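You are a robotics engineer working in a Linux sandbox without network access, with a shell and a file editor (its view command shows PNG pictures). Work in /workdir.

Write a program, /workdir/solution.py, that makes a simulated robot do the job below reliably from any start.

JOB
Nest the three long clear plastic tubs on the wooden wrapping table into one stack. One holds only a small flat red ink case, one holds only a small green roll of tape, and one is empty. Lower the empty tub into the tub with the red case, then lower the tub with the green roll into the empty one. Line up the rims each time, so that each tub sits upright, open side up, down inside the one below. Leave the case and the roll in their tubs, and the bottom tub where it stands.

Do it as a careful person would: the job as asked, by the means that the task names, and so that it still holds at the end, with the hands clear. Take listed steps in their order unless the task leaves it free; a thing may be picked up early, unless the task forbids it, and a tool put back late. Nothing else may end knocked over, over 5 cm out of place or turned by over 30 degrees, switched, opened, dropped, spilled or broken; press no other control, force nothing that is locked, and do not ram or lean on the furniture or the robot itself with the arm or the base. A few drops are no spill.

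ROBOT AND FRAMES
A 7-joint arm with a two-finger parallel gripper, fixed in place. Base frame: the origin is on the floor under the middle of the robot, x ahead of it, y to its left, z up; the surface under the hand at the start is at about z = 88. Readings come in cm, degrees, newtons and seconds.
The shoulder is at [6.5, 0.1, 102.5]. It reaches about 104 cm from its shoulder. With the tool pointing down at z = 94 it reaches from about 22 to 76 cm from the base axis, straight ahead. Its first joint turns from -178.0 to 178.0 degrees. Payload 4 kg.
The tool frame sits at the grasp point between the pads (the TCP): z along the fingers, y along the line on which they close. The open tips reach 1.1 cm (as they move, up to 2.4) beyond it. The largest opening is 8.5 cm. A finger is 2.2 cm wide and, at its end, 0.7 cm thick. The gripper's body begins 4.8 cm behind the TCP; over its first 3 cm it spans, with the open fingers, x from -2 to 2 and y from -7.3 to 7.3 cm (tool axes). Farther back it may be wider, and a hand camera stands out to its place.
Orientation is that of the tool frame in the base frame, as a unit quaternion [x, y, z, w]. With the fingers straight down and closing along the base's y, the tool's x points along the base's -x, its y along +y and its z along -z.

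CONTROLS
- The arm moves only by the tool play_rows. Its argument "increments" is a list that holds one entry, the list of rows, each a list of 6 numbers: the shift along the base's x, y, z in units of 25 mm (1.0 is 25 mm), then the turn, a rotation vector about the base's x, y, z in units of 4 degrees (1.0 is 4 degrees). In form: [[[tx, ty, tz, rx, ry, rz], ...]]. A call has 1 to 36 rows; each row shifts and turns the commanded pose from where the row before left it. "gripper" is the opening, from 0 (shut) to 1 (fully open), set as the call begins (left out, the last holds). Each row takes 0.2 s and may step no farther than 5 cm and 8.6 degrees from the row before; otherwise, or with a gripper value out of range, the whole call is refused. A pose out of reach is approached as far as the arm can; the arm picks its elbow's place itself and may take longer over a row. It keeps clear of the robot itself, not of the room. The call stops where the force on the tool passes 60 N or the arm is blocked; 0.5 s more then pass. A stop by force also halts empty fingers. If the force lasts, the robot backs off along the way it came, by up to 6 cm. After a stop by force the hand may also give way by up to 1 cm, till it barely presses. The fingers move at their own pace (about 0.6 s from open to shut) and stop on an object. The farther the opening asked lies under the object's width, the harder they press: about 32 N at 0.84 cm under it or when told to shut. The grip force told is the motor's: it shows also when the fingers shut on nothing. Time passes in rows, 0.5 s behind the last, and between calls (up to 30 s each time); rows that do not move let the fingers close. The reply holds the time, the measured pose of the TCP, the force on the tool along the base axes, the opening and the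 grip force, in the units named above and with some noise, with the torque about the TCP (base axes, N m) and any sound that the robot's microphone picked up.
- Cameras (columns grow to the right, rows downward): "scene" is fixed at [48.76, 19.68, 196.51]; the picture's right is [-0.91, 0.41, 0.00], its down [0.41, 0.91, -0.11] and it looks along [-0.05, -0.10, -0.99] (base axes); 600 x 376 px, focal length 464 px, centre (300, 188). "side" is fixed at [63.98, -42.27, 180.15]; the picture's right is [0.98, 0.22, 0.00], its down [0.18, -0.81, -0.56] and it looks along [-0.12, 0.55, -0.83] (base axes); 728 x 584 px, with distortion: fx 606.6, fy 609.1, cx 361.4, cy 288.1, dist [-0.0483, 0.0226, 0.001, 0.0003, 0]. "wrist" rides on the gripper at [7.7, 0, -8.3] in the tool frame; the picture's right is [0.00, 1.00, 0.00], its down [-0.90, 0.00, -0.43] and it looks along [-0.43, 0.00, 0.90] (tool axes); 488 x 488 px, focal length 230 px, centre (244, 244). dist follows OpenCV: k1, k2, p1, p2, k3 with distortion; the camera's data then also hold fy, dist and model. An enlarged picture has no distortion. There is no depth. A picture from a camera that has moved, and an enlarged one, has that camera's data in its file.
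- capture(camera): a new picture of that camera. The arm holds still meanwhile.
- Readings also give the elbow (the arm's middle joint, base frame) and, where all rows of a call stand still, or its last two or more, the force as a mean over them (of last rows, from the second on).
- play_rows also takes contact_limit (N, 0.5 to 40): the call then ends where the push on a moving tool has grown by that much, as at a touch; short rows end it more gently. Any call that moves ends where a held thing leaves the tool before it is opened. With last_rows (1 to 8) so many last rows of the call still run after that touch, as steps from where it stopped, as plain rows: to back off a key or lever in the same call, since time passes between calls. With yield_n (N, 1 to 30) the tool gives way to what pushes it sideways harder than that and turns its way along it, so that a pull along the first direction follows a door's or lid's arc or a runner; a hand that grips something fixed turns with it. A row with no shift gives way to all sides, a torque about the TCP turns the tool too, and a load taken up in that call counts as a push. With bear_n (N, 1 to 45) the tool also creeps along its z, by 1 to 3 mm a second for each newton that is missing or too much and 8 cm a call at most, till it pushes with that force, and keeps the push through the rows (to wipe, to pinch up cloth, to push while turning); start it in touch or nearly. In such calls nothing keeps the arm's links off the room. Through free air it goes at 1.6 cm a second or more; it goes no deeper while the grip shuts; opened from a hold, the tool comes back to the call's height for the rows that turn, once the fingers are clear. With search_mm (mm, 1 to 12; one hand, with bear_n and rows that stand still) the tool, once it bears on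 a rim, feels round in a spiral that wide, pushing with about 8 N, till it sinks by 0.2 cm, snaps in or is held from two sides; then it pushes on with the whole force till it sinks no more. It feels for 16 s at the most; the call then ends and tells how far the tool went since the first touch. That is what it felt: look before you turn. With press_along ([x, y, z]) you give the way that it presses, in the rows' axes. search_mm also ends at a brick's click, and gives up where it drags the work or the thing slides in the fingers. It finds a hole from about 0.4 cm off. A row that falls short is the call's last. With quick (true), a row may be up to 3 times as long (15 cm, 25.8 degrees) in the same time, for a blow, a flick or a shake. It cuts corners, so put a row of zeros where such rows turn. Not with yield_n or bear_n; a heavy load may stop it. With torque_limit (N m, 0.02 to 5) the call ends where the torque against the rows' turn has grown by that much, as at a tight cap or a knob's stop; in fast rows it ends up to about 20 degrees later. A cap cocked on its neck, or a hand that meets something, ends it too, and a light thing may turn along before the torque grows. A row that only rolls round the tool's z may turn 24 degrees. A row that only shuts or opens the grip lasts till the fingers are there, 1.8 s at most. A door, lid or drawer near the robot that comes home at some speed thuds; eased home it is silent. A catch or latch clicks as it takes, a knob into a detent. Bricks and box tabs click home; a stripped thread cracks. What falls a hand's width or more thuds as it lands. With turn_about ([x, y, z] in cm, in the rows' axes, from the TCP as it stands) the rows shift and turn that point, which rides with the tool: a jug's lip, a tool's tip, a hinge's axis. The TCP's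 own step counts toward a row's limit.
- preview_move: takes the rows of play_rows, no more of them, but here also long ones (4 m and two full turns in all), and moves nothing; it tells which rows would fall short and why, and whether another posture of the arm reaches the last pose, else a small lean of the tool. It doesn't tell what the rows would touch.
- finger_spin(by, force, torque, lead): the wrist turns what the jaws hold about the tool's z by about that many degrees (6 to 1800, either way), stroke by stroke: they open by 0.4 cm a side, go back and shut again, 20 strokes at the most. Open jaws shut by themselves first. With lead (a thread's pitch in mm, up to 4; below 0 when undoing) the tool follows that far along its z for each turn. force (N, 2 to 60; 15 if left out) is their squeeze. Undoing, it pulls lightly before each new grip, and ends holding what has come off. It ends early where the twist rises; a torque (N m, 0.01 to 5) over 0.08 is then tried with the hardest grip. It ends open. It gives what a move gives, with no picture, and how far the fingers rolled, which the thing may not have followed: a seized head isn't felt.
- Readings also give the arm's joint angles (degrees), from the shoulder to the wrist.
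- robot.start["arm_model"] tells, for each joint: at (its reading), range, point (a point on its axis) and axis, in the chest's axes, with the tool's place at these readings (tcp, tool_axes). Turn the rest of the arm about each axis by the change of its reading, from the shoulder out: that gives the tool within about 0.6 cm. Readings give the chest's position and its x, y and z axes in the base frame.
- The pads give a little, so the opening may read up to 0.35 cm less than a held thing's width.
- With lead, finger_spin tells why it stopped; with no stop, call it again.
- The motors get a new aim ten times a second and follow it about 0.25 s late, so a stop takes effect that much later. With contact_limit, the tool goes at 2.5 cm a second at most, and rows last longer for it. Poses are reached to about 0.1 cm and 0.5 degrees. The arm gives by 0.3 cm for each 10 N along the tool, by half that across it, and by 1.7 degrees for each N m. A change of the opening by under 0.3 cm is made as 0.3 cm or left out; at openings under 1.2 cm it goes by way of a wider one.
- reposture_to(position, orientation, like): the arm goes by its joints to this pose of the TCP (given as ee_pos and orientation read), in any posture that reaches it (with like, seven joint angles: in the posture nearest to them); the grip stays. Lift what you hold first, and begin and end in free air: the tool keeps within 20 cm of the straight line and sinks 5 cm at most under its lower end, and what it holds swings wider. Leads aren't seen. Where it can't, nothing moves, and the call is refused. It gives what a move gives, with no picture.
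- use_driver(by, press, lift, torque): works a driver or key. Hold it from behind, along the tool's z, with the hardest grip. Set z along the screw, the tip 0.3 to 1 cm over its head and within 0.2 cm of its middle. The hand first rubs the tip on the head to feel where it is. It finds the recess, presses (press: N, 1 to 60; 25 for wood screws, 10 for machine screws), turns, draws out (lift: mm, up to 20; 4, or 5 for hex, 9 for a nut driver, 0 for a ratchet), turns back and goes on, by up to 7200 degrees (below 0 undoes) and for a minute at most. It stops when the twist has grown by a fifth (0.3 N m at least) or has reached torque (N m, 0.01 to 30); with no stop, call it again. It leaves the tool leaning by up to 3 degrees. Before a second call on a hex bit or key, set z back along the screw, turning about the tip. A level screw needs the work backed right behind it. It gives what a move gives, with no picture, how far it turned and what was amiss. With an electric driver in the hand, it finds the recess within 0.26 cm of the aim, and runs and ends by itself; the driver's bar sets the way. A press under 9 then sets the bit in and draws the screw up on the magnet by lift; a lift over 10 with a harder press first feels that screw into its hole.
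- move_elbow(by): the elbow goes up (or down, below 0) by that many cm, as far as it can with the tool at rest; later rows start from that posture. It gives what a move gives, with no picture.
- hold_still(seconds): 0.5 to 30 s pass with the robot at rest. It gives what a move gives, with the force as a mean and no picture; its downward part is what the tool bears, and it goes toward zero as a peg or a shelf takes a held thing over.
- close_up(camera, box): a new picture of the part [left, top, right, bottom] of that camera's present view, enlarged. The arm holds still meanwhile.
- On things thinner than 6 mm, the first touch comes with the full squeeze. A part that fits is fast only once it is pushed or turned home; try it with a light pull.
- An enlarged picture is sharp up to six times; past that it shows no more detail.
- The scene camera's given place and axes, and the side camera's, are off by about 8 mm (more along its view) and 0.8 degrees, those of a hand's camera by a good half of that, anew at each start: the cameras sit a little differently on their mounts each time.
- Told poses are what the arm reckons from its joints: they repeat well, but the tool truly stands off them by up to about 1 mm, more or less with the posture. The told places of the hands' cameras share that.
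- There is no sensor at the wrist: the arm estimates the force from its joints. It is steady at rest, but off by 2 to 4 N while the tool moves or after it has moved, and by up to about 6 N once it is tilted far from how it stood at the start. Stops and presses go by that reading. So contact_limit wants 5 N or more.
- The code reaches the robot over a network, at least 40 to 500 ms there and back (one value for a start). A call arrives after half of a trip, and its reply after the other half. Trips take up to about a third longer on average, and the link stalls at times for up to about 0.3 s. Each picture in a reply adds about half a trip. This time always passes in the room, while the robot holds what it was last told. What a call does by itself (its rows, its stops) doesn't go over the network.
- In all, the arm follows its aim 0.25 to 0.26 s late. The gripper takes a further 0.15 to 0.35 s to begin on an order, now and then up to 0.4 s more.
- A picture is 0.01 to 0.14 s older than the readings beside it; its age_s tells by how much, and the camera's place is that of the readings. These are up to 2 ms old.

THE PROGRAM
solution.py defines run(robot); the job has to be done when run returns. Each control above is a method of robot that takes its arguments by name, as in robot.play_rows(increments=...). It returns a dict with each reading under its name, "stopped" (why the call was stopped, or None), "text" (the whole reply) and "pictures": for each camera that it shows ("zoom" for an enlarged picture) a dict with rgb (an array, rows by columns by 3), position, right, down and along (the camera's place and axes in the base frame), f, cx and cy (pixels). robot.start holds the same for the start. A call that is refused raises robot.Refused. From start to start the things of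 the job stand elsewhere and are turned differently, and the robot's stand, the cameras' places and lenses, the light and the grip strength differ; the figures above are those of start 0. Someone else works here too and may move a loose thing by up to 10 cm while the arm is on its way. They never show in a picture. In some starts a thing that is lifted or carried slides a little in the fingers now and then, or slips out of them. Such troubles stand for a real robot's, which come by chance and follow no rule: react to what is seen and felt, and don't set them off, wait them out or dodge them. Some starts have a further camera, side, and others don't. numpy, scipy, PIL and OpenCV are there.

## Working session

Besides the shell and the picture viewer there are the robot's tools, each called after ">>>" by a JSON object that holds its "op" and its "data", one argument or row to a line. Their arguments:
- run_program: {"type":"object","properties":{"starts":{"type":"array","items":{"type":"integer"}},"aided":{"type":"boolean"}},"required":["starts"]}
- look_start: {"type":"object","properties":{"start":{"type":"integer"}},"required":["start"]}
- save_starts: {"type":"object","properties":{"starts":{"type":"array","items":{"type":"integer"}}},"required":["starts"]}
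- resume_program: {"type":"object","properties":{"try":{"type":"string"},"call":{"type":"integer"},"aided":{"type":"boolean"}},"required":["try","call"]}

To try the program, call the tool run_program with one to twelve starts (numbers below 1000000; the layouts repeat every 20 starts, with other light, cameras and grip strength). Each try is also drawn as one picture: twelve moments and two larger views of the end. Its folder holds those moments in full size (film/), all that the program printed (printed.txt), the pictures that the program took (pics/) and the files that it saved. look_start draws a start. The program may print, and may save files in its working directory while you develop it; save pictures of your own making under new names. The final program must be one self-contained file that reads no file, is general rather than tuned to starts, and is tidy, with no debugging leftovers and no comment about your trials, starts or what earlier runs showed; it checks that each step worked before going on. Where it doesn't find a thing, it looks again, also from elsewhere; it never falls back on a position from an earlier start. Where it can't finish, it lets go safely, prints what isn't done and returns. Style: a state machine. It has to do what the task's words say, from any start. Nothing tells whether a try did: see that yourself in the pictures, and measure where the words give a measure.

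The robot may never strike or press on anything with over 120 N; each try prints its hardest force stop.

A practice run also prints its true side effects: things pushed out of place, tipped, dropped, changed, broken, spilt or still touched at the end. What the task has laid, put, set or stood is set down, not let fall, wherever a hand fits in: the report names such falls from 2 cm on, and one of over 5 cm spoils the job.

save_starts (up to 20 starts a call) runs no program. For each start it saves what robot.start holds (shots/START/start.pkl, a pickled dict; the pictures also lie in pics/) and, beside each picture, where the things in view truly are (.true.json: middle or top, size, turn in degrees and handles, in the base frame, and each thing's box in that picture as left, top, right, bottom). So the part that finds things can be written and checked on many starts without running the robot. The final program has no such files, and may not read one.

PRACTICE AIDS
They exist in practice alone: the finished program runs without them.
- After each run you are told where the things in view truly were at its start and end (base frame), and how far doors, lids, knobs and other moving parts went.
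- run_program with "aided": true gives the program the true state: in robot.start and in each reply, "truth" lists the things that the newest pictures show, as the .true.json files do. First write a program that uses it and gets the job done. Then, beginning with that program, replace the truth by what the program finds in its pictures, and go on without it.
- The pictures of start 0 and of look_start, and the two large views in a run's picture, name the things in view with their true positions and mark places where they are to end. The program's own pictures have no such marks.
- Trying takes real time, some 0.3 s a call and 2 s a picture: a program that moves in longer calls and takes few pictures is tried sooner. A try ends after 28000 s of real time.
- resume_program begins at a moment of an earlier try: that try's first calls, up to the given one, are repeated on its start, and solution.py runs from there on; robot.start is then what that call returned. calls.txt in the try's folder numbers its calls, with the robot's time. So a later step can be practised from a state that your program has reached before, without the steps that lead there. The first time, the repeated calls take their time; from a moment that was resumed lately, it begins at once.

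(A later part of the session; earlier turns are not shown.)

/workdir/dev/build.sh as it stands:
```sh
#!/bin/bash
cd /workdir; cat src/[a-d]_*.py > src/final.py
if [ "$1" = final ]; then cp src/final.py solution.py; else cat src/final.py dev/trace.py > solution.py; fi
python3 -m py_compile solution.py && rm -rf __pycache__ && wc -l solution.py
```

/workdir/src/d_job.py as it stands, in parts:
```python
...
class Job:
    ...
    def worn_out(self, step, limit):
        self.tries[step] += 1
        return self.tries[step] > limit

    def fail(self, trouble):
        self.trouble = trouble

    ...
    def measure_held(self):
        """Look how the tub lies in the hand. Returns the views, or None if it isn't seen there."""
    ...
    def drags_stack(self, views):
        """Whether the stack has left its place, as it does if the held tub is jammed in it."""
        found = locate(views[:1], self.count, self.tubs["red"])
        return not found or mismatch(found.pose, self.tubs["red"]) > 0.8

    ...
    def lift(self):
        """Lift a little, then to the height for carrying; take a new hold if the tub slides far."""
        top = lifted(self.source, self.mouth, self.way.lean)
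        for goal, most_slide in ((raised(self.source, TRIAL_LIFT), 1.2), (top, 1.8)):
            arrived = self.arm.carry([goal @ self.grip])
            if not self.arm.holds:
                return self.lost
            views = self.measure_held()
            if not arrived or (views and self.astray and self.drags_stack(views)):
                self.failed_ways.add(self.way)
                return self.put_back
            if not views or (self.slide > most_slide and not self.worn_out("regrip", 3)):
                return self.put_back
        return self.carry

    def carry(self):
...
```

```bash
cd /workdir && ls runs | tail -12 && cat dev/trace.py dev/mischief_drop.py && for s in 9 3; do echo == $s; cut -c1-200 runs/020_start$s/log.txt | tail -90; done
```

```text
018_start15
018_start18
018_start3
019_start15
019_start16
019_start17
019_start3
019_start9
020_start0
020_start15
020_start3
020_start9


# ---- development wrapper (not part of the final file)
import pickle as _pk, time as _tm
_LOG=open('log.txt','w')
def _log(*a): _LOG.write(' '.join(map(str,a))+'\n'); _LOG.flush()
_TH={}; _N=[0]; _REC=[]
_NM={'felt tote':'empty','scrap tote':'red','lace tote':'green','paper tape roll':'roll'}
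class _Proxy:
    def __init__(s,r): s._r=r; s.start=r.start; s.Refused=r.Refused; s._note(r.start); s.st=None
    def _note(s,r):
        for t in r.get('truth',[]):
            if 'centre' in t and t['name'] in _NM: _TH[_NM[t['name']]]=t
    def __getattr__(s,n):
        f=getattr(s._r,n)
        def g(**k):
            _N[0]+=1
            try: r=f(**k)
            except s.Refused as e: _log('  ',_N[0],n,'REFUSED',e); raise
            s._note(r)
            if n=='preview_move':
                if 'would fall short' in r: _log('  ',_N[0],'preview',r['text'][:140])
            elif 'ee_pos' in r:
                _log('  ',_N[0],n[:4],r['time'],r['ee_pos'],'F',r['contact_force'],'w',r['grip_width'],[round(x) for x in r['joint angles']],r['stopped'] or '',[x for x in r['text'].split('\n') if 'reach' in x or 'heard' in x] or '')
            st={k:(t['centre'],t['yaw'],t['tilt']) for k,t in _TH.items()}
            if st!=s.st: _log('        truth',{k:v for k,v in st.items() if not s.st or s.st.get(k)!=v})
            s.st=st
            return r
        return g
def _err(pose):
    if not _TH: return ''
    k,t=min(((k,t) for k,t in _TH.items() if k!='roll'),key=lambda kt:np.linalg.norm(kt[1]['centre']-apply(pose,-6.5*UP)))
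    return f"{k} err {(apply(inverse(pose),np.array(t['centre']))+6.5*UP).round(2)} {(t['yaw']-yaw_of(pose)+90)%180-90:.1f} tilt {tilt_of(pose):.1f}/{t['tilt']}"
def _spy(name):
    f=globals()[name]
    def g(*a,**k):
        r=f(*a,**k)
        if isinstance(r,Fit): _log('     ',name,len(r.matches),r.pose[:3,3].round(1),round(yaw_of(r.pose),1),r.hits,round(r.share,2),[round(support([m])[1],2) for m in r.matches] if len(r.matches)>1 else '',r.matches[0].body.change.round(1) if name=='locate_held' else '',_err(r.pose))
        else: _log('     ',name,r if not isinstance(r,np.ndarray) else r[:3,3].round(1))
        return r
    globals()[name]=g
for _n in ('locate','locate_held','contents','locate_askew','confirm'): _spy(_n)
def _state(name):
    f=getattr(Job,name)
    def g(self):
        _log('STATE',name,self.way if name=='approach' else ''); return f(self)
    setattr(Job,name,g)
for _n in 'prepare survey calibrate find_source search plan approach grasp lift carry align enter seat withdraw release verify put_back find_stack lost finish'.split()+[n for n in ('find_askew',) if hasattr(Job,n)]: _state(_n)
def run(robot):
    t=_tm.process_time(); j=Job(_Proxy(robot)); j.run(); _log('END',j.todo,j.trouble if j.todo else '',{k:m.change.round(2).tolist() for k,m in j.eyes.mounts.items()},'cpu',round(_tm.process_time()-t,1))

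# ---- development only: let the tub slide out over the stack, to practise the recovery
_orig_carry=Job.carry
def _carry(self):
    h=int(abs(sum(self.robot.start['joint angles'])*10))
    done=self.__dict__.setdefault('_done',Counter()); role=self.todo[0]
    if done[role]<1:
        done[role]+=1
        g=np.random.default_rng(h+len(self.todo)*1000+done[role])
        off=(g.uniform(-3,3),g.uniform(-2.5,2.5),0,0,0,g.uniform(-9,9))
        goal=over(self.mouth,CARRY_GAP)@nudge(off)
        self.arm.carry([t@self.grip for t in glide(self.held,goal)])
        self.arm.carry([raised(goal,g.uniform(-4.5,0))@self.grip])
        _log('MISCHIEF drop',role,np.round(off,1))
        self.arm.set_fingers(g.uniform(0.2,0.24)); self.arm.reading=self.robot.play_rows(increments=[[[0]*6]*3]); self.arm.set_fingers(SHUT)
        if self.arm.holds: _log('MISCHIEF still held'); return _orig_carry(self)
        return self.lost
    return _orig_carry(self)
Job.carry=_carry
== 9
   309 preview would fall short: row 3, 4, 5 (row 3: joint 6 at its end (1 is at the shoulder); short by 0.4 cm and 9.0 degrees; no clear posture reaches t
   310 preview would fall short: row 3, 4, 5 (row 3: joint 6 at its end (1 is at the shoulder); short by 0.4 cm and 6.0 degrees; no clear posture reaches t
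   312 play 306.9 [55.95, -0.74, 126.63] F [-0.2, 0.1, -0.6] w 8.53 [-2, 24, 0, 34, -1, 111, 53]  
      locate 1 [ 63.2   1.5 101. ] 44.4 201 0.63   red err [0.13 0.08 0.01] -0.4 tilt 0.0/0
      confirm None
STATE find_askew 
   314 preview would fall short: row 2, 3, 4, 5 (row 2: joint 6 at its end (1 is at the shoulder); short by 1.1 cm and 8.0 degrees; no clear posture reache
   315 preview would fall short: row 2, 3, 4, 5 (row 2: joint 6 at its end (1 is at the shoulder); short by 1.2 cm and 10.0 degrees; no clear posture reach
   316 preview would fall short: row 2, 3, 4, 5 (row 2: joint 6 at its end (1 is at the shoulder); short by 1.5 cm and 14.0 degrees; no clear posture reach
   317 preview would fall short: row 2, 3, 4, 5 (row 2: joint 6 at its end (1 is at the shoulder); short by 0.4 cm and 4.0 degrees; no clear posture reache
   318 preview would fall short: row 2, 3, 4, 5 (row 2: joint 6 at its end (1 is at the shoulder); short by 0.9 cm and 6.0 degrees; no clear posture reache
   319 preview would fall short: row 2, 3, 4, 5 (row 2: joint 6 at its end (1 is at the shoulder); short by 1.4 cm and 14.0 degrees; no clear posture reach
   320 preview would fall short: row 2, 3, 4, 5 (row 2: joint 6 at its end (1 is at the shoulder); short by 1.0 cm and 6.0 degrees; no clear posture reache
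   322 play 311.8 [51.42, 2.27, 134.46] F [-1.0, -1.9, -2.8] w 8.53 [9, 5, 7, 53, -1, 92, -41]  
   324 preview would fall short: row 3, 4, 5 (row 3: joint 6 at its end (1 is at the shoulder); short by 0.8 cm and 11.0 degrees; no clear posture reaches 
   325 preview would fall short: row 3, 4, 5 (row 3: joint 6 at its end (1 is at the shoulder); short by 1.1 cm and 16.0 degrees; no clear posture reaches 
   326 preview would fall short: row 3, 4, 5 (row 3: joint 6 at its end (1 is at the shoulder); short by 1.2 cm and 21.0 degrees; no clear posture reaches 
   327 preview would fall short: row 3, 4, 5 (row 3: joint 6 at its end (1 is at the shoulder); short by 1.1 cm and 18.0 degrees; no clear posture reaches 
   328 preview would fall short: row 3, 4, 5 (row 3: joint 6 at its end (1 is at the shoulder); short by 0.5 cm and 6.0 degrees; no clear posture reaches t
   329 preview would fall short: row 4, 5 (row 4: joint 6 at its end (1 is at the shoulder); short by 0.6 cm and 11.0 degrees; no clear posture reaches the
   330 preview would fall short: row 3, 4, 5 (row 3: joint 6 at its end (1 is at the shoulder); short by 1.0 cm and 11.0 degrees; no clear posture reaches 
   332 play 315.9 [51.59, 0.08, 134.48] F [-1.2, -1.8, -2.0] w 8.53 [0, 5, 1, 53, -1, 92, 42]  
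      locate 1 [ 63.1   1.5 101. ] 44.5 242 0.94   red err [0.15 0.04 0.01] -0.5 tilt 0.0/0
      locate_askew None
STATE search 
   336 preview would fall short: row 4, 5 (row 4: joint 6 at its end (1 is at the shoulder); short by 1.2 cm and 5.0 degrees; no clear posture reaches the 
   338 play 330.7 [51.67, 7.14, 126.34] F [-1.6, -1.7, 0.2] w 8.53 [9, 18, 1, 45, -1, 107, -1]  
   342 preview would fall short: row 5 (row 5: joint 6 at its end (1 is at the shoulder); short by 0.9 cm and 2.0 degrees; no clear posture reaches the las
   344 play 334.8 [42.47, 15.23, 126.4] F [-1.6, -1.2, -1.0] w 8.53 [19, 8, -5, 59, 2, 104, -4]  
      locate 1 [ 47.4  17.2 101. ] 44.8 156 0.97   green err [0.12 0.05 0.  ] 0.2 tilt 0.0/0
      contents green
STATE plan 
STATE approach Way(source_flip=0, stack_flip=0, side=1, pitch=20, lean=0)
   347 play 337.8 [41.77, 22.88, 118.4] F [-1.2, -2.1, -0.7] w 3.81 [22, 1, -10, 84, 1, 74, 13]  
      locate 1 [ 47.4  17.1 101. ] 44.9 105 0.96   green err [0.19 0.1  0.  ] 0.1 tilt 0.0/0
   349 play 339.9 [41.75, 22.81, 105.47] F [-0.2, -1.4, -0.6] w 3.81 [22, 3, -11, 106, 2, 51, 12]  
      locate 1 [ 47.4  17.1 101. ] 44.8 85 0.93   green err [0.17 0.06 0.  ] 0.2 tilt 0.0/0
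   351 play 343.2 [41.78, 22.77, 98.95] F [-0.7, -2.3, -0.2] w 3.81 [23, 7, -11, 115, 4, 38, 10]  
      locate 1 [ 47.4  17.1 101. ] 44.8 43 1.0   green err [0.19 0.07 0.  ] 0.2 tilt 0.0/0
STATE grasp 
   353 play 344.6 [41.78, 22.77, 98.93] F [-0.8, -3.1, -0.9] w 0.4 [22, 7, -11, 115, 3, 38, 10]  
        truth {'green': ([47.7, 17.1, 94.5], -135.0, 0), 'roll': ([50.5, 13.3, 89.3], -105.0, 0)}
STATE lift 
   354 play 345.7 [41.68, 22.9, 103.01] F [-0.2, -1.6, -2.6] w 0.4 [22, 4, -11, 109, 2, 46, 11]  
        truth {'green': ([47.6, 17.3, 98.6], -135.0, 0), 'roll': ([50.4, 13.4, 93.4], -105.0, 0)}
        truth {'green': ([47.6, 17.2, 98.6], -135.0, 0)}
        truth {'green': ([47.6, 17.2, 98.7], -135.0, 1), 'roll': ([50.5, 13.3, 93.5], -105.0, 1)}
      locate_held 3 [ 47.6  17.2 105.1] 45.1 579 0.76 [0.7, 0.69, 0.83] [ 0.1 -0.1  0.  -0.2  0.2  0.2] green err [ 0.05 -0.03  0.15] -0.1 tilt 0.2/1
   358 play 349.1 [41.59, 22.93, 123.37] F [-0.6, -0.9, -4.4] w 0.4 [23, 2, -12, 74, 2, 84, 12]  
        truth {'green': ([47.5, 17.2, 119.1], -135.0, 1), 'roll': ([50.4, 13.4, 113.9], -105.0, 1)}
        truth {'green': ([47.5, 17.2, 119.0], -135.0, 1), 'roll': ([50.4, 13.3, 113.9], -105.0, 1)}
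        truth {'green': ([47.6, 17.2, 119.1], -135.0, 1)}
      locate_held 3 [ 47.5  17.3 125.5] 45.0 552 0.72 [0.62, 0.68, 0.79] [ 0.2 -0.1  0.  -0.  -0.1  0. ] green err [ 0.04 -0.1   0.09] -0.0 tilt 0.7/1
STATE carry 
   362 play 353.1 [57.36, 7.14, 123.4] F [-0.2, -1.9, -4.5] w 0.4 [4, 16, 3, 56, -11, 89, 42]  
        truth {'green': ([63.2, 1.4, 119.0], -136.0, 0), 'roll': ([66.0, -2.5, 113.8], -106.0, 0)}
STATE align 
        truth {'roll': ([66.0, -2.4, 113.8], -106.0, 0)}
        truth {'green': ([63.2, 1.4, 118.9], -136.0, 0), 'roll': ([66.0, -2.4, 113.7], -106.0, 0)}
        truth {'green': ([63.2, 1.4, 119.0], -136.0, 0), 'roll': ([66.0, -2.4, 113.8], -106.0, 0)}
      locate_held 3 [ 63.3   1.4 125.4] 44.4 530 0.7 [0.64, 0.57, 0.83] [ 0.2 -0.2  0.   0.4  0.2  0.3] green err [-0.07  0.01  0.1 ] -0.4 tilt 0.3/0
      locate 1 [ 63.1   1.5 101. ] 44.7 128 0.91   red err [0.13 0.02 0.01] -0.7 tilt 0.0/0
   366 play 356.4 [57.22, 7.3, 118.87] F [-0.8, -2.6, -3.2] w 0.4 [4, 15, 3, 67, -10, 80, 44]  
        truth {'green': ([63.0, 1.5, 114.5], -136.0, 0), 'roll': ([65.8, -2.4, 109.3], -106.0, 0)}
STATE align 
        truth {'roll': ([65.8, -2.4, 109.4], -106.0, 0)}
      locate_held 3 [ 63.1   1.5 121. ] 44.5 520 0.68 [0.6, 0.54, 0.83] [ 0.1 -0.2  0.1  0.   0.2  0.3] green err [-0.04  0.06  0.01] -0.5 tilt 0.5/0
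      locate 1 [ 63.1   1.4 101. ] 44.6 119 0.87   red err [0.18 0.09 0.01] -0.6 tilt 0.0/0
STATE enter 
   370 play 359.6 [57.25, 7.1, 114.83] F [-1.1, -2.8, -3.3] w 0.4 [4, 14, 2, 75, -11, 73, 46]  
        truth {'green': ([63.1, 1.4, 110.4], -135.0, 0), 'roll': ([66.0, -2.4, 105.2], -105.0, 0)}
        truth {'roll': ([66.0, -2.4, 105.3], -105.0, 0)}
        truth {'green': ([63.1, 1.5, 110.4], -135.0, 0)}
      locate_held 3 [ 63.1   1.4 117. ] 44.8 537 0.7 [0.62, 0.56, 0.86] [ 0.2 -0.2  0.1 -0.3  0.1  0.3] green err [ 0.01  0.14 -0.06] 0.2 tilt 0.4/0
      locate 1 [ 63.1   1.4 101. ] 44.5 135 0.92   red err [0.18 0.07 0.01] -0.5 tilt 0.0/0
STATE seat 
   374 play 363.5 [57.3, 7.27, 109.72] F [-0.4, -1.8, -3.2] w 0.4 [4, 15, 2, 84, -12, 64, 47] stopped in row 13: the force on the tool changed by as much as was asked; the commanded pose now lies on t
        truth {'empty': ([63.2, 1.6, 99.9], 45.0, 0), 'green': ([63.2, 1.6, 105.3], -135.0, 0), 'red': ([63.2, 1.5, 94.5], -135.0, 0), 'roll': ([66.0, -2.3, 100.2], -106.0, 0)}
STATE release 
   375 play 364.8 [57.19, 7.24, 109.73] F [0.1, -1.5, -1.4] w 2.6 [4, 15, 2, 84, -12, 64, 47]  
   376 play 366.8 [57.24, 7.19, 117.74] F [-1.6, -1.9, -1.0] w 2.6 [4, 14, 2, 69, -11, 78, 44]  
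   377 play 368.3 [57.24, 7.2, 117.76] F [-1.7, -2.0, -1.0] w 8.53 [4, 14, 2, 69, -11, 78, 44]  
STATE verify 
   378 preview would fall short: row 5 (row 5: joint 6 at its end (1 is at the shoulder); short by 2.5 cm and 11.0 degrees; no clear posture reaches the la
   380 play 371.0 [55.91, 1.19, 126.19] F [-1.9, -1.4, -0.5] w 8.53 [6, 24, 11, 35, -6, 111, 3]  
      locate 1 [ 63.1   1.5 101. ] 44.6 285 0.86   red err [ 0.07 -0.06  0.01] 0.4 tilt 0.0/0
      confirm 1 [ 63.1   1.5 111.8] 44.6 255 0.79   green err [ 0.11  0.01 -0.02] 0.4 tilt 0.0/0
STATE finish 
   382 play 372.0 [55.9, 1.21, 126.21] F [-1.6, -1.0, -0.3] w 8.53 [6, 24, 11, 35, -6, 111, 3]  
END []  {'scene': [0.16, -0.15, -0.57, -0.19, 0.12, -0.21], 'wrist': [-0.32, 0.27, -0.27, 0.45, 0.19, 0.29], 'side': [0.27, -0.62, -0.15, -0.22, -0.39, 0.4]} cpu 76.5
== 3
STATE grasp 
   121 play 164.1 [49.82, 13.58, 113.31] F [1.6, -0.9, 3.6] w 0.41 [6, -6, -24, 113, 37, 36, -3]  
        truth {'empty': ([47.9, 16.5, 104.7], -138.0, 40), 'red': ([46.6, 18.4, 94.5], -135.0, 0)}
STATE lift 
   122 play 165.4 [49.85, 13.83, 117.3] F [1.0, 0.2, -5.3] w 0.41 [8, -7, -22, 107, 30, 43, 5]  
        truth {'empty': ([47.9, 16.6, 108.6], -138.0, 40), 'red': ([46.6, 18.5, 98.4], -135.0, 0)}
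      locate_held 3 [ 45.   19.4 113.7] 42.4 442 0.56 [0.25, 0.56, 0.62] [ 0.1 -0.1  0.1 -0.   0.2  0. ] empty err [0.11 0.24 0.  ] -0.4 tilt 40.7/40
      locate None
STATE put_back 
   126 play 169.3 [49.85, 13.61, 118.67] F [0.5, -0.4, 0.0] w 0.41 [8, -8, -21, 105, 28, 44, 7] stopped in row 8: the force on the tool changed by as much as was asked; the commanded pose now lies on 
        truth {'empty': ([48.0, 16.6, 110.0], -138.0, 40), 'green': ([31.4, 36.0, 94.5], 49.0, 0), 'red': ([42.2, 22.1, 94.5], -130.0, 0)}
   127 play 170.8 [49.86, 13.55, 118.71] F [1.5, -0.1, 2.2] w 2.57 [8, -8, -21, 104, 28, 45, 7]  
        truth {'empty': ([52.3, 12.6, 105.0], -138.0, 39), 'red': ([42.2, 22.1, 94.5], -131.0, 0)}
   128 play 172.8 [49.83, 13.61, 126.61] F [1.1, -0.4, 0.2] w 2.59 [9, -7, -20, 90, 23, 58, 16]  
        truth {'empty': ([57.3, 6.4, 96.0], -144.0, 86)}
   129 play 174.6 [49.82, 13.64, 126.6] F [0.7, -0.3, 0.4] w 8.53 [9, -7, -20, 90, 23, 58, 16]  
STATE find_stack 
   131 play 177.5 [44.6, 17.46, 121.07] F [0.2, 0.2, 0.4] w 8.53 [11, 18, -22, 55, 7, 107, -9]  
        truth {'roll': ([31.7, 35.8, 89.3], 50.0, 0)}
      locate 1 [ 42.1  22.  101. ] 49.3 133 0.99   red err [0.17 0.   0.  ] -0.3 tilt 0.0/0
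STATE find_source 
STATE verify 
   136 play 180.8 [39.43, 20.5, 121.5] F [1.0, -0.9, 0.0] w 8.53 [15, 14, -25, 60, 6, 107, -10]  
      locate 1 [ 42.1  22.  101. ] 49.3 147 0.7   red err [0.15 0.02 0.  ] -0.3 tilt 0.0/0
      confirm None
   139 play 184.2 [41.53, 19.07, 121.62] F [-0.5, -0.4, 0.2] w 8.53 [8, 17, -32, 58, 9, 108, 42]  
      locate 1 [ 42.1  22.  101. ] 49.4 155 0.72   red err [ 0.18 -0.02  0.  ] -0.4 tilt 0.0/0
      confirm None
STATE find_askew 
   141 preview would fall short: row 3, 4, 5 (row 3: joint 6 at its end (1 is at the shoulder); short by 0.6 cm and 4.0 degrees; no clear posture reaches t
   143 play 189.3 [37.08, 20.59, 131.56] F [0.3, -1.1, -1.9] w 8.53 [20, 9, -20, 46, 6, 115, -49]  
   145 preview would fall short: row 3, 4, 5 (row 3: joint 6 at its end (1 is at the shoulder); short by 1.2 cm and 20.0 degrees; no clear posture reaches 
   146 preview would fall short: row 2, 3, 4, 5 (row 2: joint 6 at its end (1 is at the shoulder); short by 0.4 cm and 6.0 degrees; no clear posture reache
   148 play 194.1 [38.26, 18.6, 131.48] F [0.1, -0.5, -0.3] w 8.53 [28, 8, -3, 47, 1, 115, 37]  
      locate 1 [ 42.1  21.9 101. ] 49.4 161 1.0   red err [0.2  0.01 0.  ] -0.4 tilt 0.0/0
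      locate_askew None
STATE search 
   152 preview would fall short: row 5 (row 5: joint 6 at its end (1 is at the shoulder); short by 1.0 cm and 6.0 degrees; no clear posture reaches the las
   154 play 211.4 [40.06, 17.09, 125.46] F [0.7, 0.1, 1.0] w 8.53 [28, 5, 1, 64, 1, 102, -4]  
   159 play 217.4 [35.43, -17.37, 120.97] F [1.2, 0.0, 0.1] w 8.53 [-6, 5, 28, 72, -2, 104, 8]  
      locate None
   162 play 222.4 [55.41, 8.34, 121.08] F [2.0, 0.5, -0.6] w 8.53 [15, -2, 5, 92, 1, 50, -2]  
      locate None
   165 play 227.3 [44.46, 19.74, 125.67] F [0.4, -0.5, 0.7] w 8.53 [28, 21, 2, 41, 0, 118, -62]  ['out of reach, approached as far as the arm can: row 13 (row 13: joint 6 at its end (1 is at the shoul
   170 play 232.0 [55.94, 1.92, 121.01] F [-0.7, -0.4, 0.1] w 8.53 [1, 31, -2, 34, 1, 115, -1]  
      locate None
   173 play 235.3 [55.23, 8.78, 121.03] F [1.0, -0.2, 0.0] w 8.53 [4, -1, -6, 91, 2, 51, -2]  
      locate None
   175 preview would fall short: row 5 (row 5: joint 6 at its end (1 is at the shoulder); short by 0.3 cm and 2.0 degrees; no clear posture reaches the las
   177 play 239.7 [40.99, 16.56, 125.51] F [0.8, -0.6, 0.3] w 8.53 [14, 6, -14, 62, 2, 102, 57]  
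   182 play 246.0 [35.39, -17.0, 121.0] F [0.3, 0.3, 0.9] w 8.53 [-16, 4, 16, 72, -2, 104, 6]  
      locate None
   185 play 250.2 [55.43, 8.48, 121.03] F [0.4, -0.5, 0.7] w 8.53 [5, -1, -5, 91, 1, 51, -2]  
      locate None
STATE verify 
   188 play 253.7 [39.41, 20.47, 121.59] F [0.8, -1.1, 1.1] w 8.53 [20, 13, -16, 61, 4, 107, -7]  
      locate 1 [ 42.1  22.  101. ] 49.3 145 0.7   red err [ 0.14 -0.    0.  ] -0.3 tilt 0.0/0
      confirm None
   191 play 257.0 [41.55, 19.03, 121.57] F [-0.4, -0.1, 0.6] w 8.53 [13, 16, -23, 58, 6, 107, 44]  
      locate 1 [ 42.1  22.  101. ] 49.4 153 0.71   red err [0.18 0.02 0.  ] -0.4 tilt 0.0/0
      confirm None
STATE find_askew 
   193 preview would fall short: row 3, 4, 5 (row 3: joint 6 at its end (1 is at the shoulder); short by 0.5 cm and 3.0 degrees; no clear posture reaches t
   195 play 262.2 [37.1, 20.62, 131.55] F [0.2, -0.5, -0.7] w 8.53 [26, 9, -12, 47, 4, 115, -48]  
   197 preview would fall short: row 2, 3, 4, 5 (row 2: joint 6 at its end (1 is at the shoulder); short by 0.2 cm and 3.0 degrees; no clear posture reache
   198 preview would fall short: row 2, 3, 4, 5 (row 2: joint 6 at its end (1 is at the shoulder); short by 0.3 cm and 3.0 degrees; no clear posture reache
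   200 play 266.9 [38.18, 18.53, 131.49] F [0.0, 0.7, 1.1] w 8.53 [28, 8, -3, 48, 1, 114, 37]  
      locate 1 [ 42.1  22.  101. ] 49.3 162 0.99   red err [0.17 0.02 0.  ] -0.3 tilt 0.0/0
      locate_askew None
STATE search 
   204 preview would fall short: row 5 (row 5: joint 6 at its end (1 is at the shoulder); short by 0.5 cm and 3.0 degrees; no clear posture reaches the las
   206 play 283.3 [40.03, 17.11, 125.38] F [0.8, -1.1, 0.8] w 8.53 [27, 5, 1, 64, 0, 102, -3]  
   211 play 289.3 [35.13, -17.49, 121.06] F [0.2, -0.4, 0.9] w 8.53 [-7, 4, 28, 72, -2, 104, 8]  
      locate None
   214 play 294.3 [55.39, 8.35, 121.05] F [0.8, 0.3, 1.5] w 8.53 [15, -2, 4, 91, 2, 51, -2]  
      locate None
   217 play 303.2 [44.04, 19.84, 125.71] F [0.3, -0.7, 0.5] w 8.53 [-153, -21, -174, 41, -2, 118, -60]  
   222 play 309.6 [55.4, 8.61, 121.29] F [0.9, -0.3, 0.4] w 8.53 [-136, 1, -143, 90, -1, 51, 2]  
      locate None
   225 play 313.9 [35.1, -17.04, 121.03] F [1.1, 0.2, 0.3] w 8.53 [-162, -9, -115, 71, -9, 105, 19]  
      locate None
   227 preview would fall short: row 5 (row 5: joint 3, 6 at its end (1 is at the shoulder); short by 0.9 cm and 2.0 degrees; no clear posture reaches the 
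   229 play 319.8 [40.96, 16.54, 125.51] F [0.3, -2.3, 0.9] w 8.53 [-124, -8, -137, 62, -7, 102, 67]  
   234 play 326.3 [35.41, -17.52, 121.02] F [0.4, -0.8, 1.6] w 8.53 [-160, -13, -108, 70, -12, 106, 22]  
      locate None
   237 play 330.6 [55.37, 8.59, 120.99] F [0.9, -1.5, 0.8] w 8.53 [-112, 0, -120, 90, 0, 50, 1]  
      locate None
STATE finish 
   239 play 332.0 [55.32, 8.55, 121.02] F [1.2, -1.0, 0.9] w 8.53 [-112, 1, -120, 90, 0, 50, 1]  
END ['empty', 'green'] the empty tub was found neither standing on the table nor in the stack {'scene': [0.18, -0.15, -2.25, -0.67, 0.1, -0.25], 'wrist': [-0.11, -0.1, -0.19, -0.24, -0.11, 0.1], 'side
```

```bash
cd /workdir && grep -v preview runs/020_start9/log.txt | cut -c1-190 | awk '/MISCHIEF/{f=1} f' | grep -E "STATE|MISCH|'red'|locate None|locate_askew|stopped" | head -120
```

```text
MISCHIEF drop empty [ 0.4 -1.6  0.   0.   0.   2.8]
        truth {'empty': ([46.4, 18.5, 103.7], 45.0, 30), 'red': ([46.5, 18.3, 94.5], -135.0, 0)}
STATE lost 
STATE find_source 
STATE verify 
      locate None
      locate None
STATE find_askew 
      locate_askew 4 [ 44.1  20.7 109.3] 45.1 856 0.63 [0.6, 0.68, 0.58, 0.65]  empty err [0.1  0.15 0.05] -0.1 tilt 30.3/30
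STATE plan 
STATE approach Way(source_flip=0, stack_flip=0, side=-1, pitch=30, lean=0)
STATE grasp 
        truth {'red': ([46.5, 18.4, 94.5], -135.0, 0)}
STATE lift 
        truth {'empty': ([46.3, 18.6, 107.7], 45.0, 30), 'red': ([46.4, 18.3, 94.5], -135.0, 0)}
STATE carry 
STATE align 
STATE align 
STATE enter 
STATE seat 
   105 play 120.7 [51.96, 12.15, 104.32] F [-0.6, -3.2, -0.6] w 0.4 [-12, 12, -14, 103, -28, 50, 58] stopped in row 13: the force on the tool changed by as much as was asked; the commanded p
        truth {'empty': ([46.4, 18.2, 100.0], 44.0, 0), 'red': ([46.4, 18.2, 94.5], -136.0, 0)}
STATE release 
STATE verify 
STATE find_source 
STATE plan 
STATE approach Way(source_flip=0, stack_flip=0, side=1, pitch=30, lean=0)
STATE grasp 
STATE lift 
MISCHIEF drop green [-0.2 -1.1  0.   0.   0.  -7.3]
        truth {'empty': ([46.5, 18.1, 99.9], 44.0, 0), 'green': ([46.8, 17.7, 112.9], -144.0, 0), 'red': ([46.5, 18.1, 94.5], -136.0, 0), 'roll': ([46.8, 17.6, 107.7], -144.0, 0)}
MISCHIEF still held
STATE carry 
   136 play 153.9 [40.57, 23.75, 123.42] F [0.1, -1.2, -1.1] w 0.0 [21, -6, -10, 85, -3, 70, 15] stopped in row 3: the held thing left the tool; the commanded pose is now the measured one 
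STATE lost 
STATE find_source 
STATE verify 
      locate None
STATE find_askew 
      locate_askew 4 [ 47.9  16.4 115. ] 45.3 769 0.55 [0.48, 0.55, 0.5, 0.68]  green err [ 0.07 -0.13  0.07] -0.3 tilt 35.1/35
STATE plan 
STATE approach Way(source_flip=0, stack_flip=0, side=1, pitch=30, lean=0)
STATE grasp 
        truth {'empty': ([46.6, 18.1, 99.9], 44.0, 0), 'green': ([45.5, 19.0, 109.7], -135.0, 35), 'red': ([46.6, 18.1, 94.5], -136.0, 0), 'roll': ([46.1, 18.2, 102.7], -130.0, 35)}
STATE lift 
        truth {'empty': ([51.5, 13.0, 99.9], 44.0, 0), 'green': ([45.9, 18.4, 113.9], -135.0, 33), 'red': ([51.5, 13.0, 94.5], -136.0, 0), 'roll': ([46.5, 17.5, 107.0], -128.0, 33)}
STATE put_back 
   179 play 200.3 [42.48, 21.65, 122.45] F [2.6, -2.9, 0.2] w 0.4 [7, 5, 6, 83, -42, 89, 36] stopped in row 9: the force on the tool changed by as much as was asked; the commanded pose now l
        truth {'empty': ([51.2, 13.4, 99.9], 45.0, 0), 'green': ([45.5, 18.9, 114.1], -135.0, 35), 'red': ([51.2, 13.4, 94.5], -135.0, 0), 'roll': ([45.9, 18.0, 107.1], -128.0, 35)}
STATE find_stack 
STATE find_source 
STATE verify 
STATE find_askew 
      locate_askew 4 [ 52.   12.4 115.4] 45.1 641 0.46 [0.48, 0.51, 0.29, 0.54]  green err [ 0.11 -0.21  0.06] -0.1 tilt 41.4/41
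STATE plan 
STATE approach Way(source_flip=0, stack_flip=0, side=1, pitch=30, lean=8)
STATE grasp 
        truth {'empty': ([51.3, 13.3, 99.9], 45.0, 0), 'red': ([51.3, 13.3, 94.5], -135.0, 0), 'roll': ([49.0, 14.9, 103.4], -125.0, 41)}
STATE lift 
        truth {'empty': ([53.1, 11.2, 102.1], 45.0, 23), 'green': ([49.1, 15.3, 114.1], -135.0, 42), 'red': ([54.6, 9.7, 97.1], -135.0, 23), 'roll': ([48.7, 14.9, 107.1], -125.0, 42)}
        truth {'empty': ([53.6, 10.8, 101.4], 45.0, 14), 'green': ([49.2, 15.2, 114.4], -135.0, 41), 'red': ([54.6, 9.9, 96.1], -135.0, 14), 'roll': ([48.9, 14.7, 107.4], -125.0, 41)}
        truth {'empty': ([54.7, 9.8, 99.9], 46.0, 0), 'green': ([49.4, 15.0, 114.6], -135.0, 39), 'red': ([54.7, 9.8, 94.5], -134.0, 0), 'roll': ([49.3, 14.3, 107.7], -125.0, 42)}
      locate None
STATE put_back 
   231 play 247.4 [47.01, 17.49, 123.18] F [1.4, -3.0, -0.8] w 0.4 [-14, 15, -11, 73, -43, 96, 35] stopped in row 12: the force on the tool changed by as much as was asked; the commanded pos
        truth {'empty': ([54.6, 9.9, 99.9], 46.0, 0), 'green': ([49.3, 15.2, 114.5], -135.0, 41), 'red': ([54.7, 9.9, 94.5], -134.0, 0), 'roll': ([49.0, 14.6, 107.4], -123.0, 41)}
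        truth {'empty': ([54.9, 9.7, 99.9], 46.0, 0), 'green': ([54.2, 10.6, 109.5], -136.0, 35), 'red': ([54.9, 9.7, 94.5], -134.0, 0), 'roll': ([54.5, 9.6, 102.5], -125.0, 35)}
STATE find_stack 
STATE find_source 
STATE verify 
STATE find_askew 
      locate_askew 4 [ 56.7   8.1 114.8] 44.6 748 0.53 [0.59, 0.49, 0.47, 0.57]  green err [ 0.06 -0.07  0.11] -0.6 tilt 34.3/35
STATE plan 
STATE approach Way(source_flip=0, stack_flip=0, side=1, pitch=30, lean=16)
STATE grasp 
STATE lift 
        truth {'empty': ([57.0, 7.7, 101.7], 46.0, 20), 'green': ([54.4, 10.4, 113.3], -135.0, 35), 'red': ([58.3, 6.4, 96.7], -134.0, 20), 'roll': ([54.8, 9.4, 106.3], -125.0, 35)}
      locate None
STATE put_back 
   294 play 294.8 [51.27, 13.47, 123.35] F [-0.2, -1.6, -2.0] w 0.4 [-9, 18, -2, 64, -39, 98, 39] stopped in row 5: the force on the tool changed by as much as was asked; the commanded pose 
        truth {'empty': ([63.2, 1.6, 99.9], 44.0, 0), 'green': ([54.4, 10.3, 115.3], -135.0, 33), 'red': ([63.2, 1.6, 94.5], -136.0, 0), 'roll': ([54.7, 9.0, 108.4], -109.0, 33)}
STATE find_stack 
STATE find_source 
STATE verify 
STATE find_askew 
      locate_askew None
STATE search 
STATE plan 
STATE approach Way(source_flip=0, stack_flip=0, side=1, pitch=20, lean=0)
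STATE grasp 
STATE lift 
STATE carry 
STATE align 
STATE align 
STATE enter 
STATE seat 
   374 play 363.5 [57.3, 7.27, 109.72] F [-0.4, -1.8, -3.2] w 0.4 [4, 15, 2, 84, -12, 64, 47] stopped in row 13: the force on the tool changed by as much as was asked; the commanded pose now
        truth {'empty': ([63.2, 1.6, 99.9], 45.0, 0), 'green': ([63.2, 1.6, 105.3], -135.0, 0), 'red': ([63.2, 1.5, 94.5], -135.0, 0), 'roll': ([66.0, -2.3, 100.2], -106.0, 0)}
STATE release 
STATE verify 
STATE finish 
```

```bash
cd /workdir && python3 - <<'E'
p='src/d_job.py'
s=open(p).read()
old='''            views = self.measure_held()
            if not arrived or (views and self.astray and self.drags_stack(views)):
                self.failed_ways.add(self.way)
                return self.put_back
'''
new='''            views = self.measure_held()
            jammed = views and self.astray and self.drags_stack(views)
            if jammed and self.worn_out("jam", 1):
                return self.fail(f"the {self.todo[0]} tub is jammed askew in the stack")
            if jammed or not arrived:
                self.failed_ways.add(self.way)
                return self.put_back
'''
assert old in s
open(p,'w').write(s.replace(old,new))
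E
dev/build.sh && grep -c MISCHIEF solution.py; cat dev/summ.py
```

```text
1099 solution.py
0
import sys,re,glob,ast
import numpy as np
AB={'prepare':'','survey':'Sv','calibrate':'Ca','find_source':'f','search':'SEARCH','plan':'','approach':'a','grasp':'g','lift':'l','carry':'c','align':'A','enter':'e','seat':'s','withdraw':'WD','release':'r','verify':'v','put_back':'PB','find_stack':'FS','lost':'LOST','finish':'','find_askew':'ASKEW'}
for d in sorted([x for p in sys.argv[1:] for x in glob.glob(f'/workdir/runs/{p}*')],key=lambda s:(s.split('/')[-1][:3],int(s.split('start')[-1]))):
    try: L=open(d+'/log.txt').read().split('\n')
    except: print(d,'no log'); continue
    seq=[];th={};first={};rel=[];sl=[];last=0;tm=0;worst=0
    for l in L:
        if l.startswith('STATE'):
            n=l.split()[1]; s=AB.get(n,n.upper())
            if n=='approach': w=re.findall(r'=(-?\d+)',l); s+='' if (w[3],w[4])==('30','0') else f'({w[3]},{w[4]})'
            if n=='enter' and th:
                src='empty' if th['empty'][0][2]>th['green'][0][2] else 'green'
                dd=np.subtract(th[src][0],th['red'][0])[:2]; y=np.radians(th['red'][1]); rel.append(f"{dd@[np.cos(y),np.sin(y)]:.1f},{dd@[-np.sin(y),np.cos(y)]:.1f},{(th[src][1]-th['red'][1]+90)%180-90:.0f}")
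            if n in('release','lost'): sl.append(f'{last:.1f}')
            seq.append(s)
        elif l.strip().startswith('truth'):
            u=ast.literal_eval(l.strip()[6:]); th.update(u)
            for k,v in u.items(): first.setdefault(k,v)
        elif 'locate_held' in l and 'None' not in l:
            m=re.findall(r'\[([^\]]*)\]',l); ch=[x for x in m if len(x.split())==6 and ',' not in x]; last=-float(ch[0].split()[2])
        m=re.match(r'\s+\d+ (play|repo) ([\d.]+)',l)
        if m: tm=float(m[2])
    end=[l for l in L if l.startswith('END')]
    ok=''
    if th:
        r=np.array(th['red'][0]); ok=f"dz {th['empty'][0][2]-r[2]:.1f} {th['green'][0][2]-r[2]:.1f} red moved {np.linalg.norm(r-first['red'][0]):.1f}"
    print(d.split('/')[-1],f'{tm:.0f}s',' '.join(x for x in seq if x),'|',' '.join(rel),'| slide',' '.join(sl),'|',ok,end[0].split('{')[0][4:] if end else 'NO END')
```

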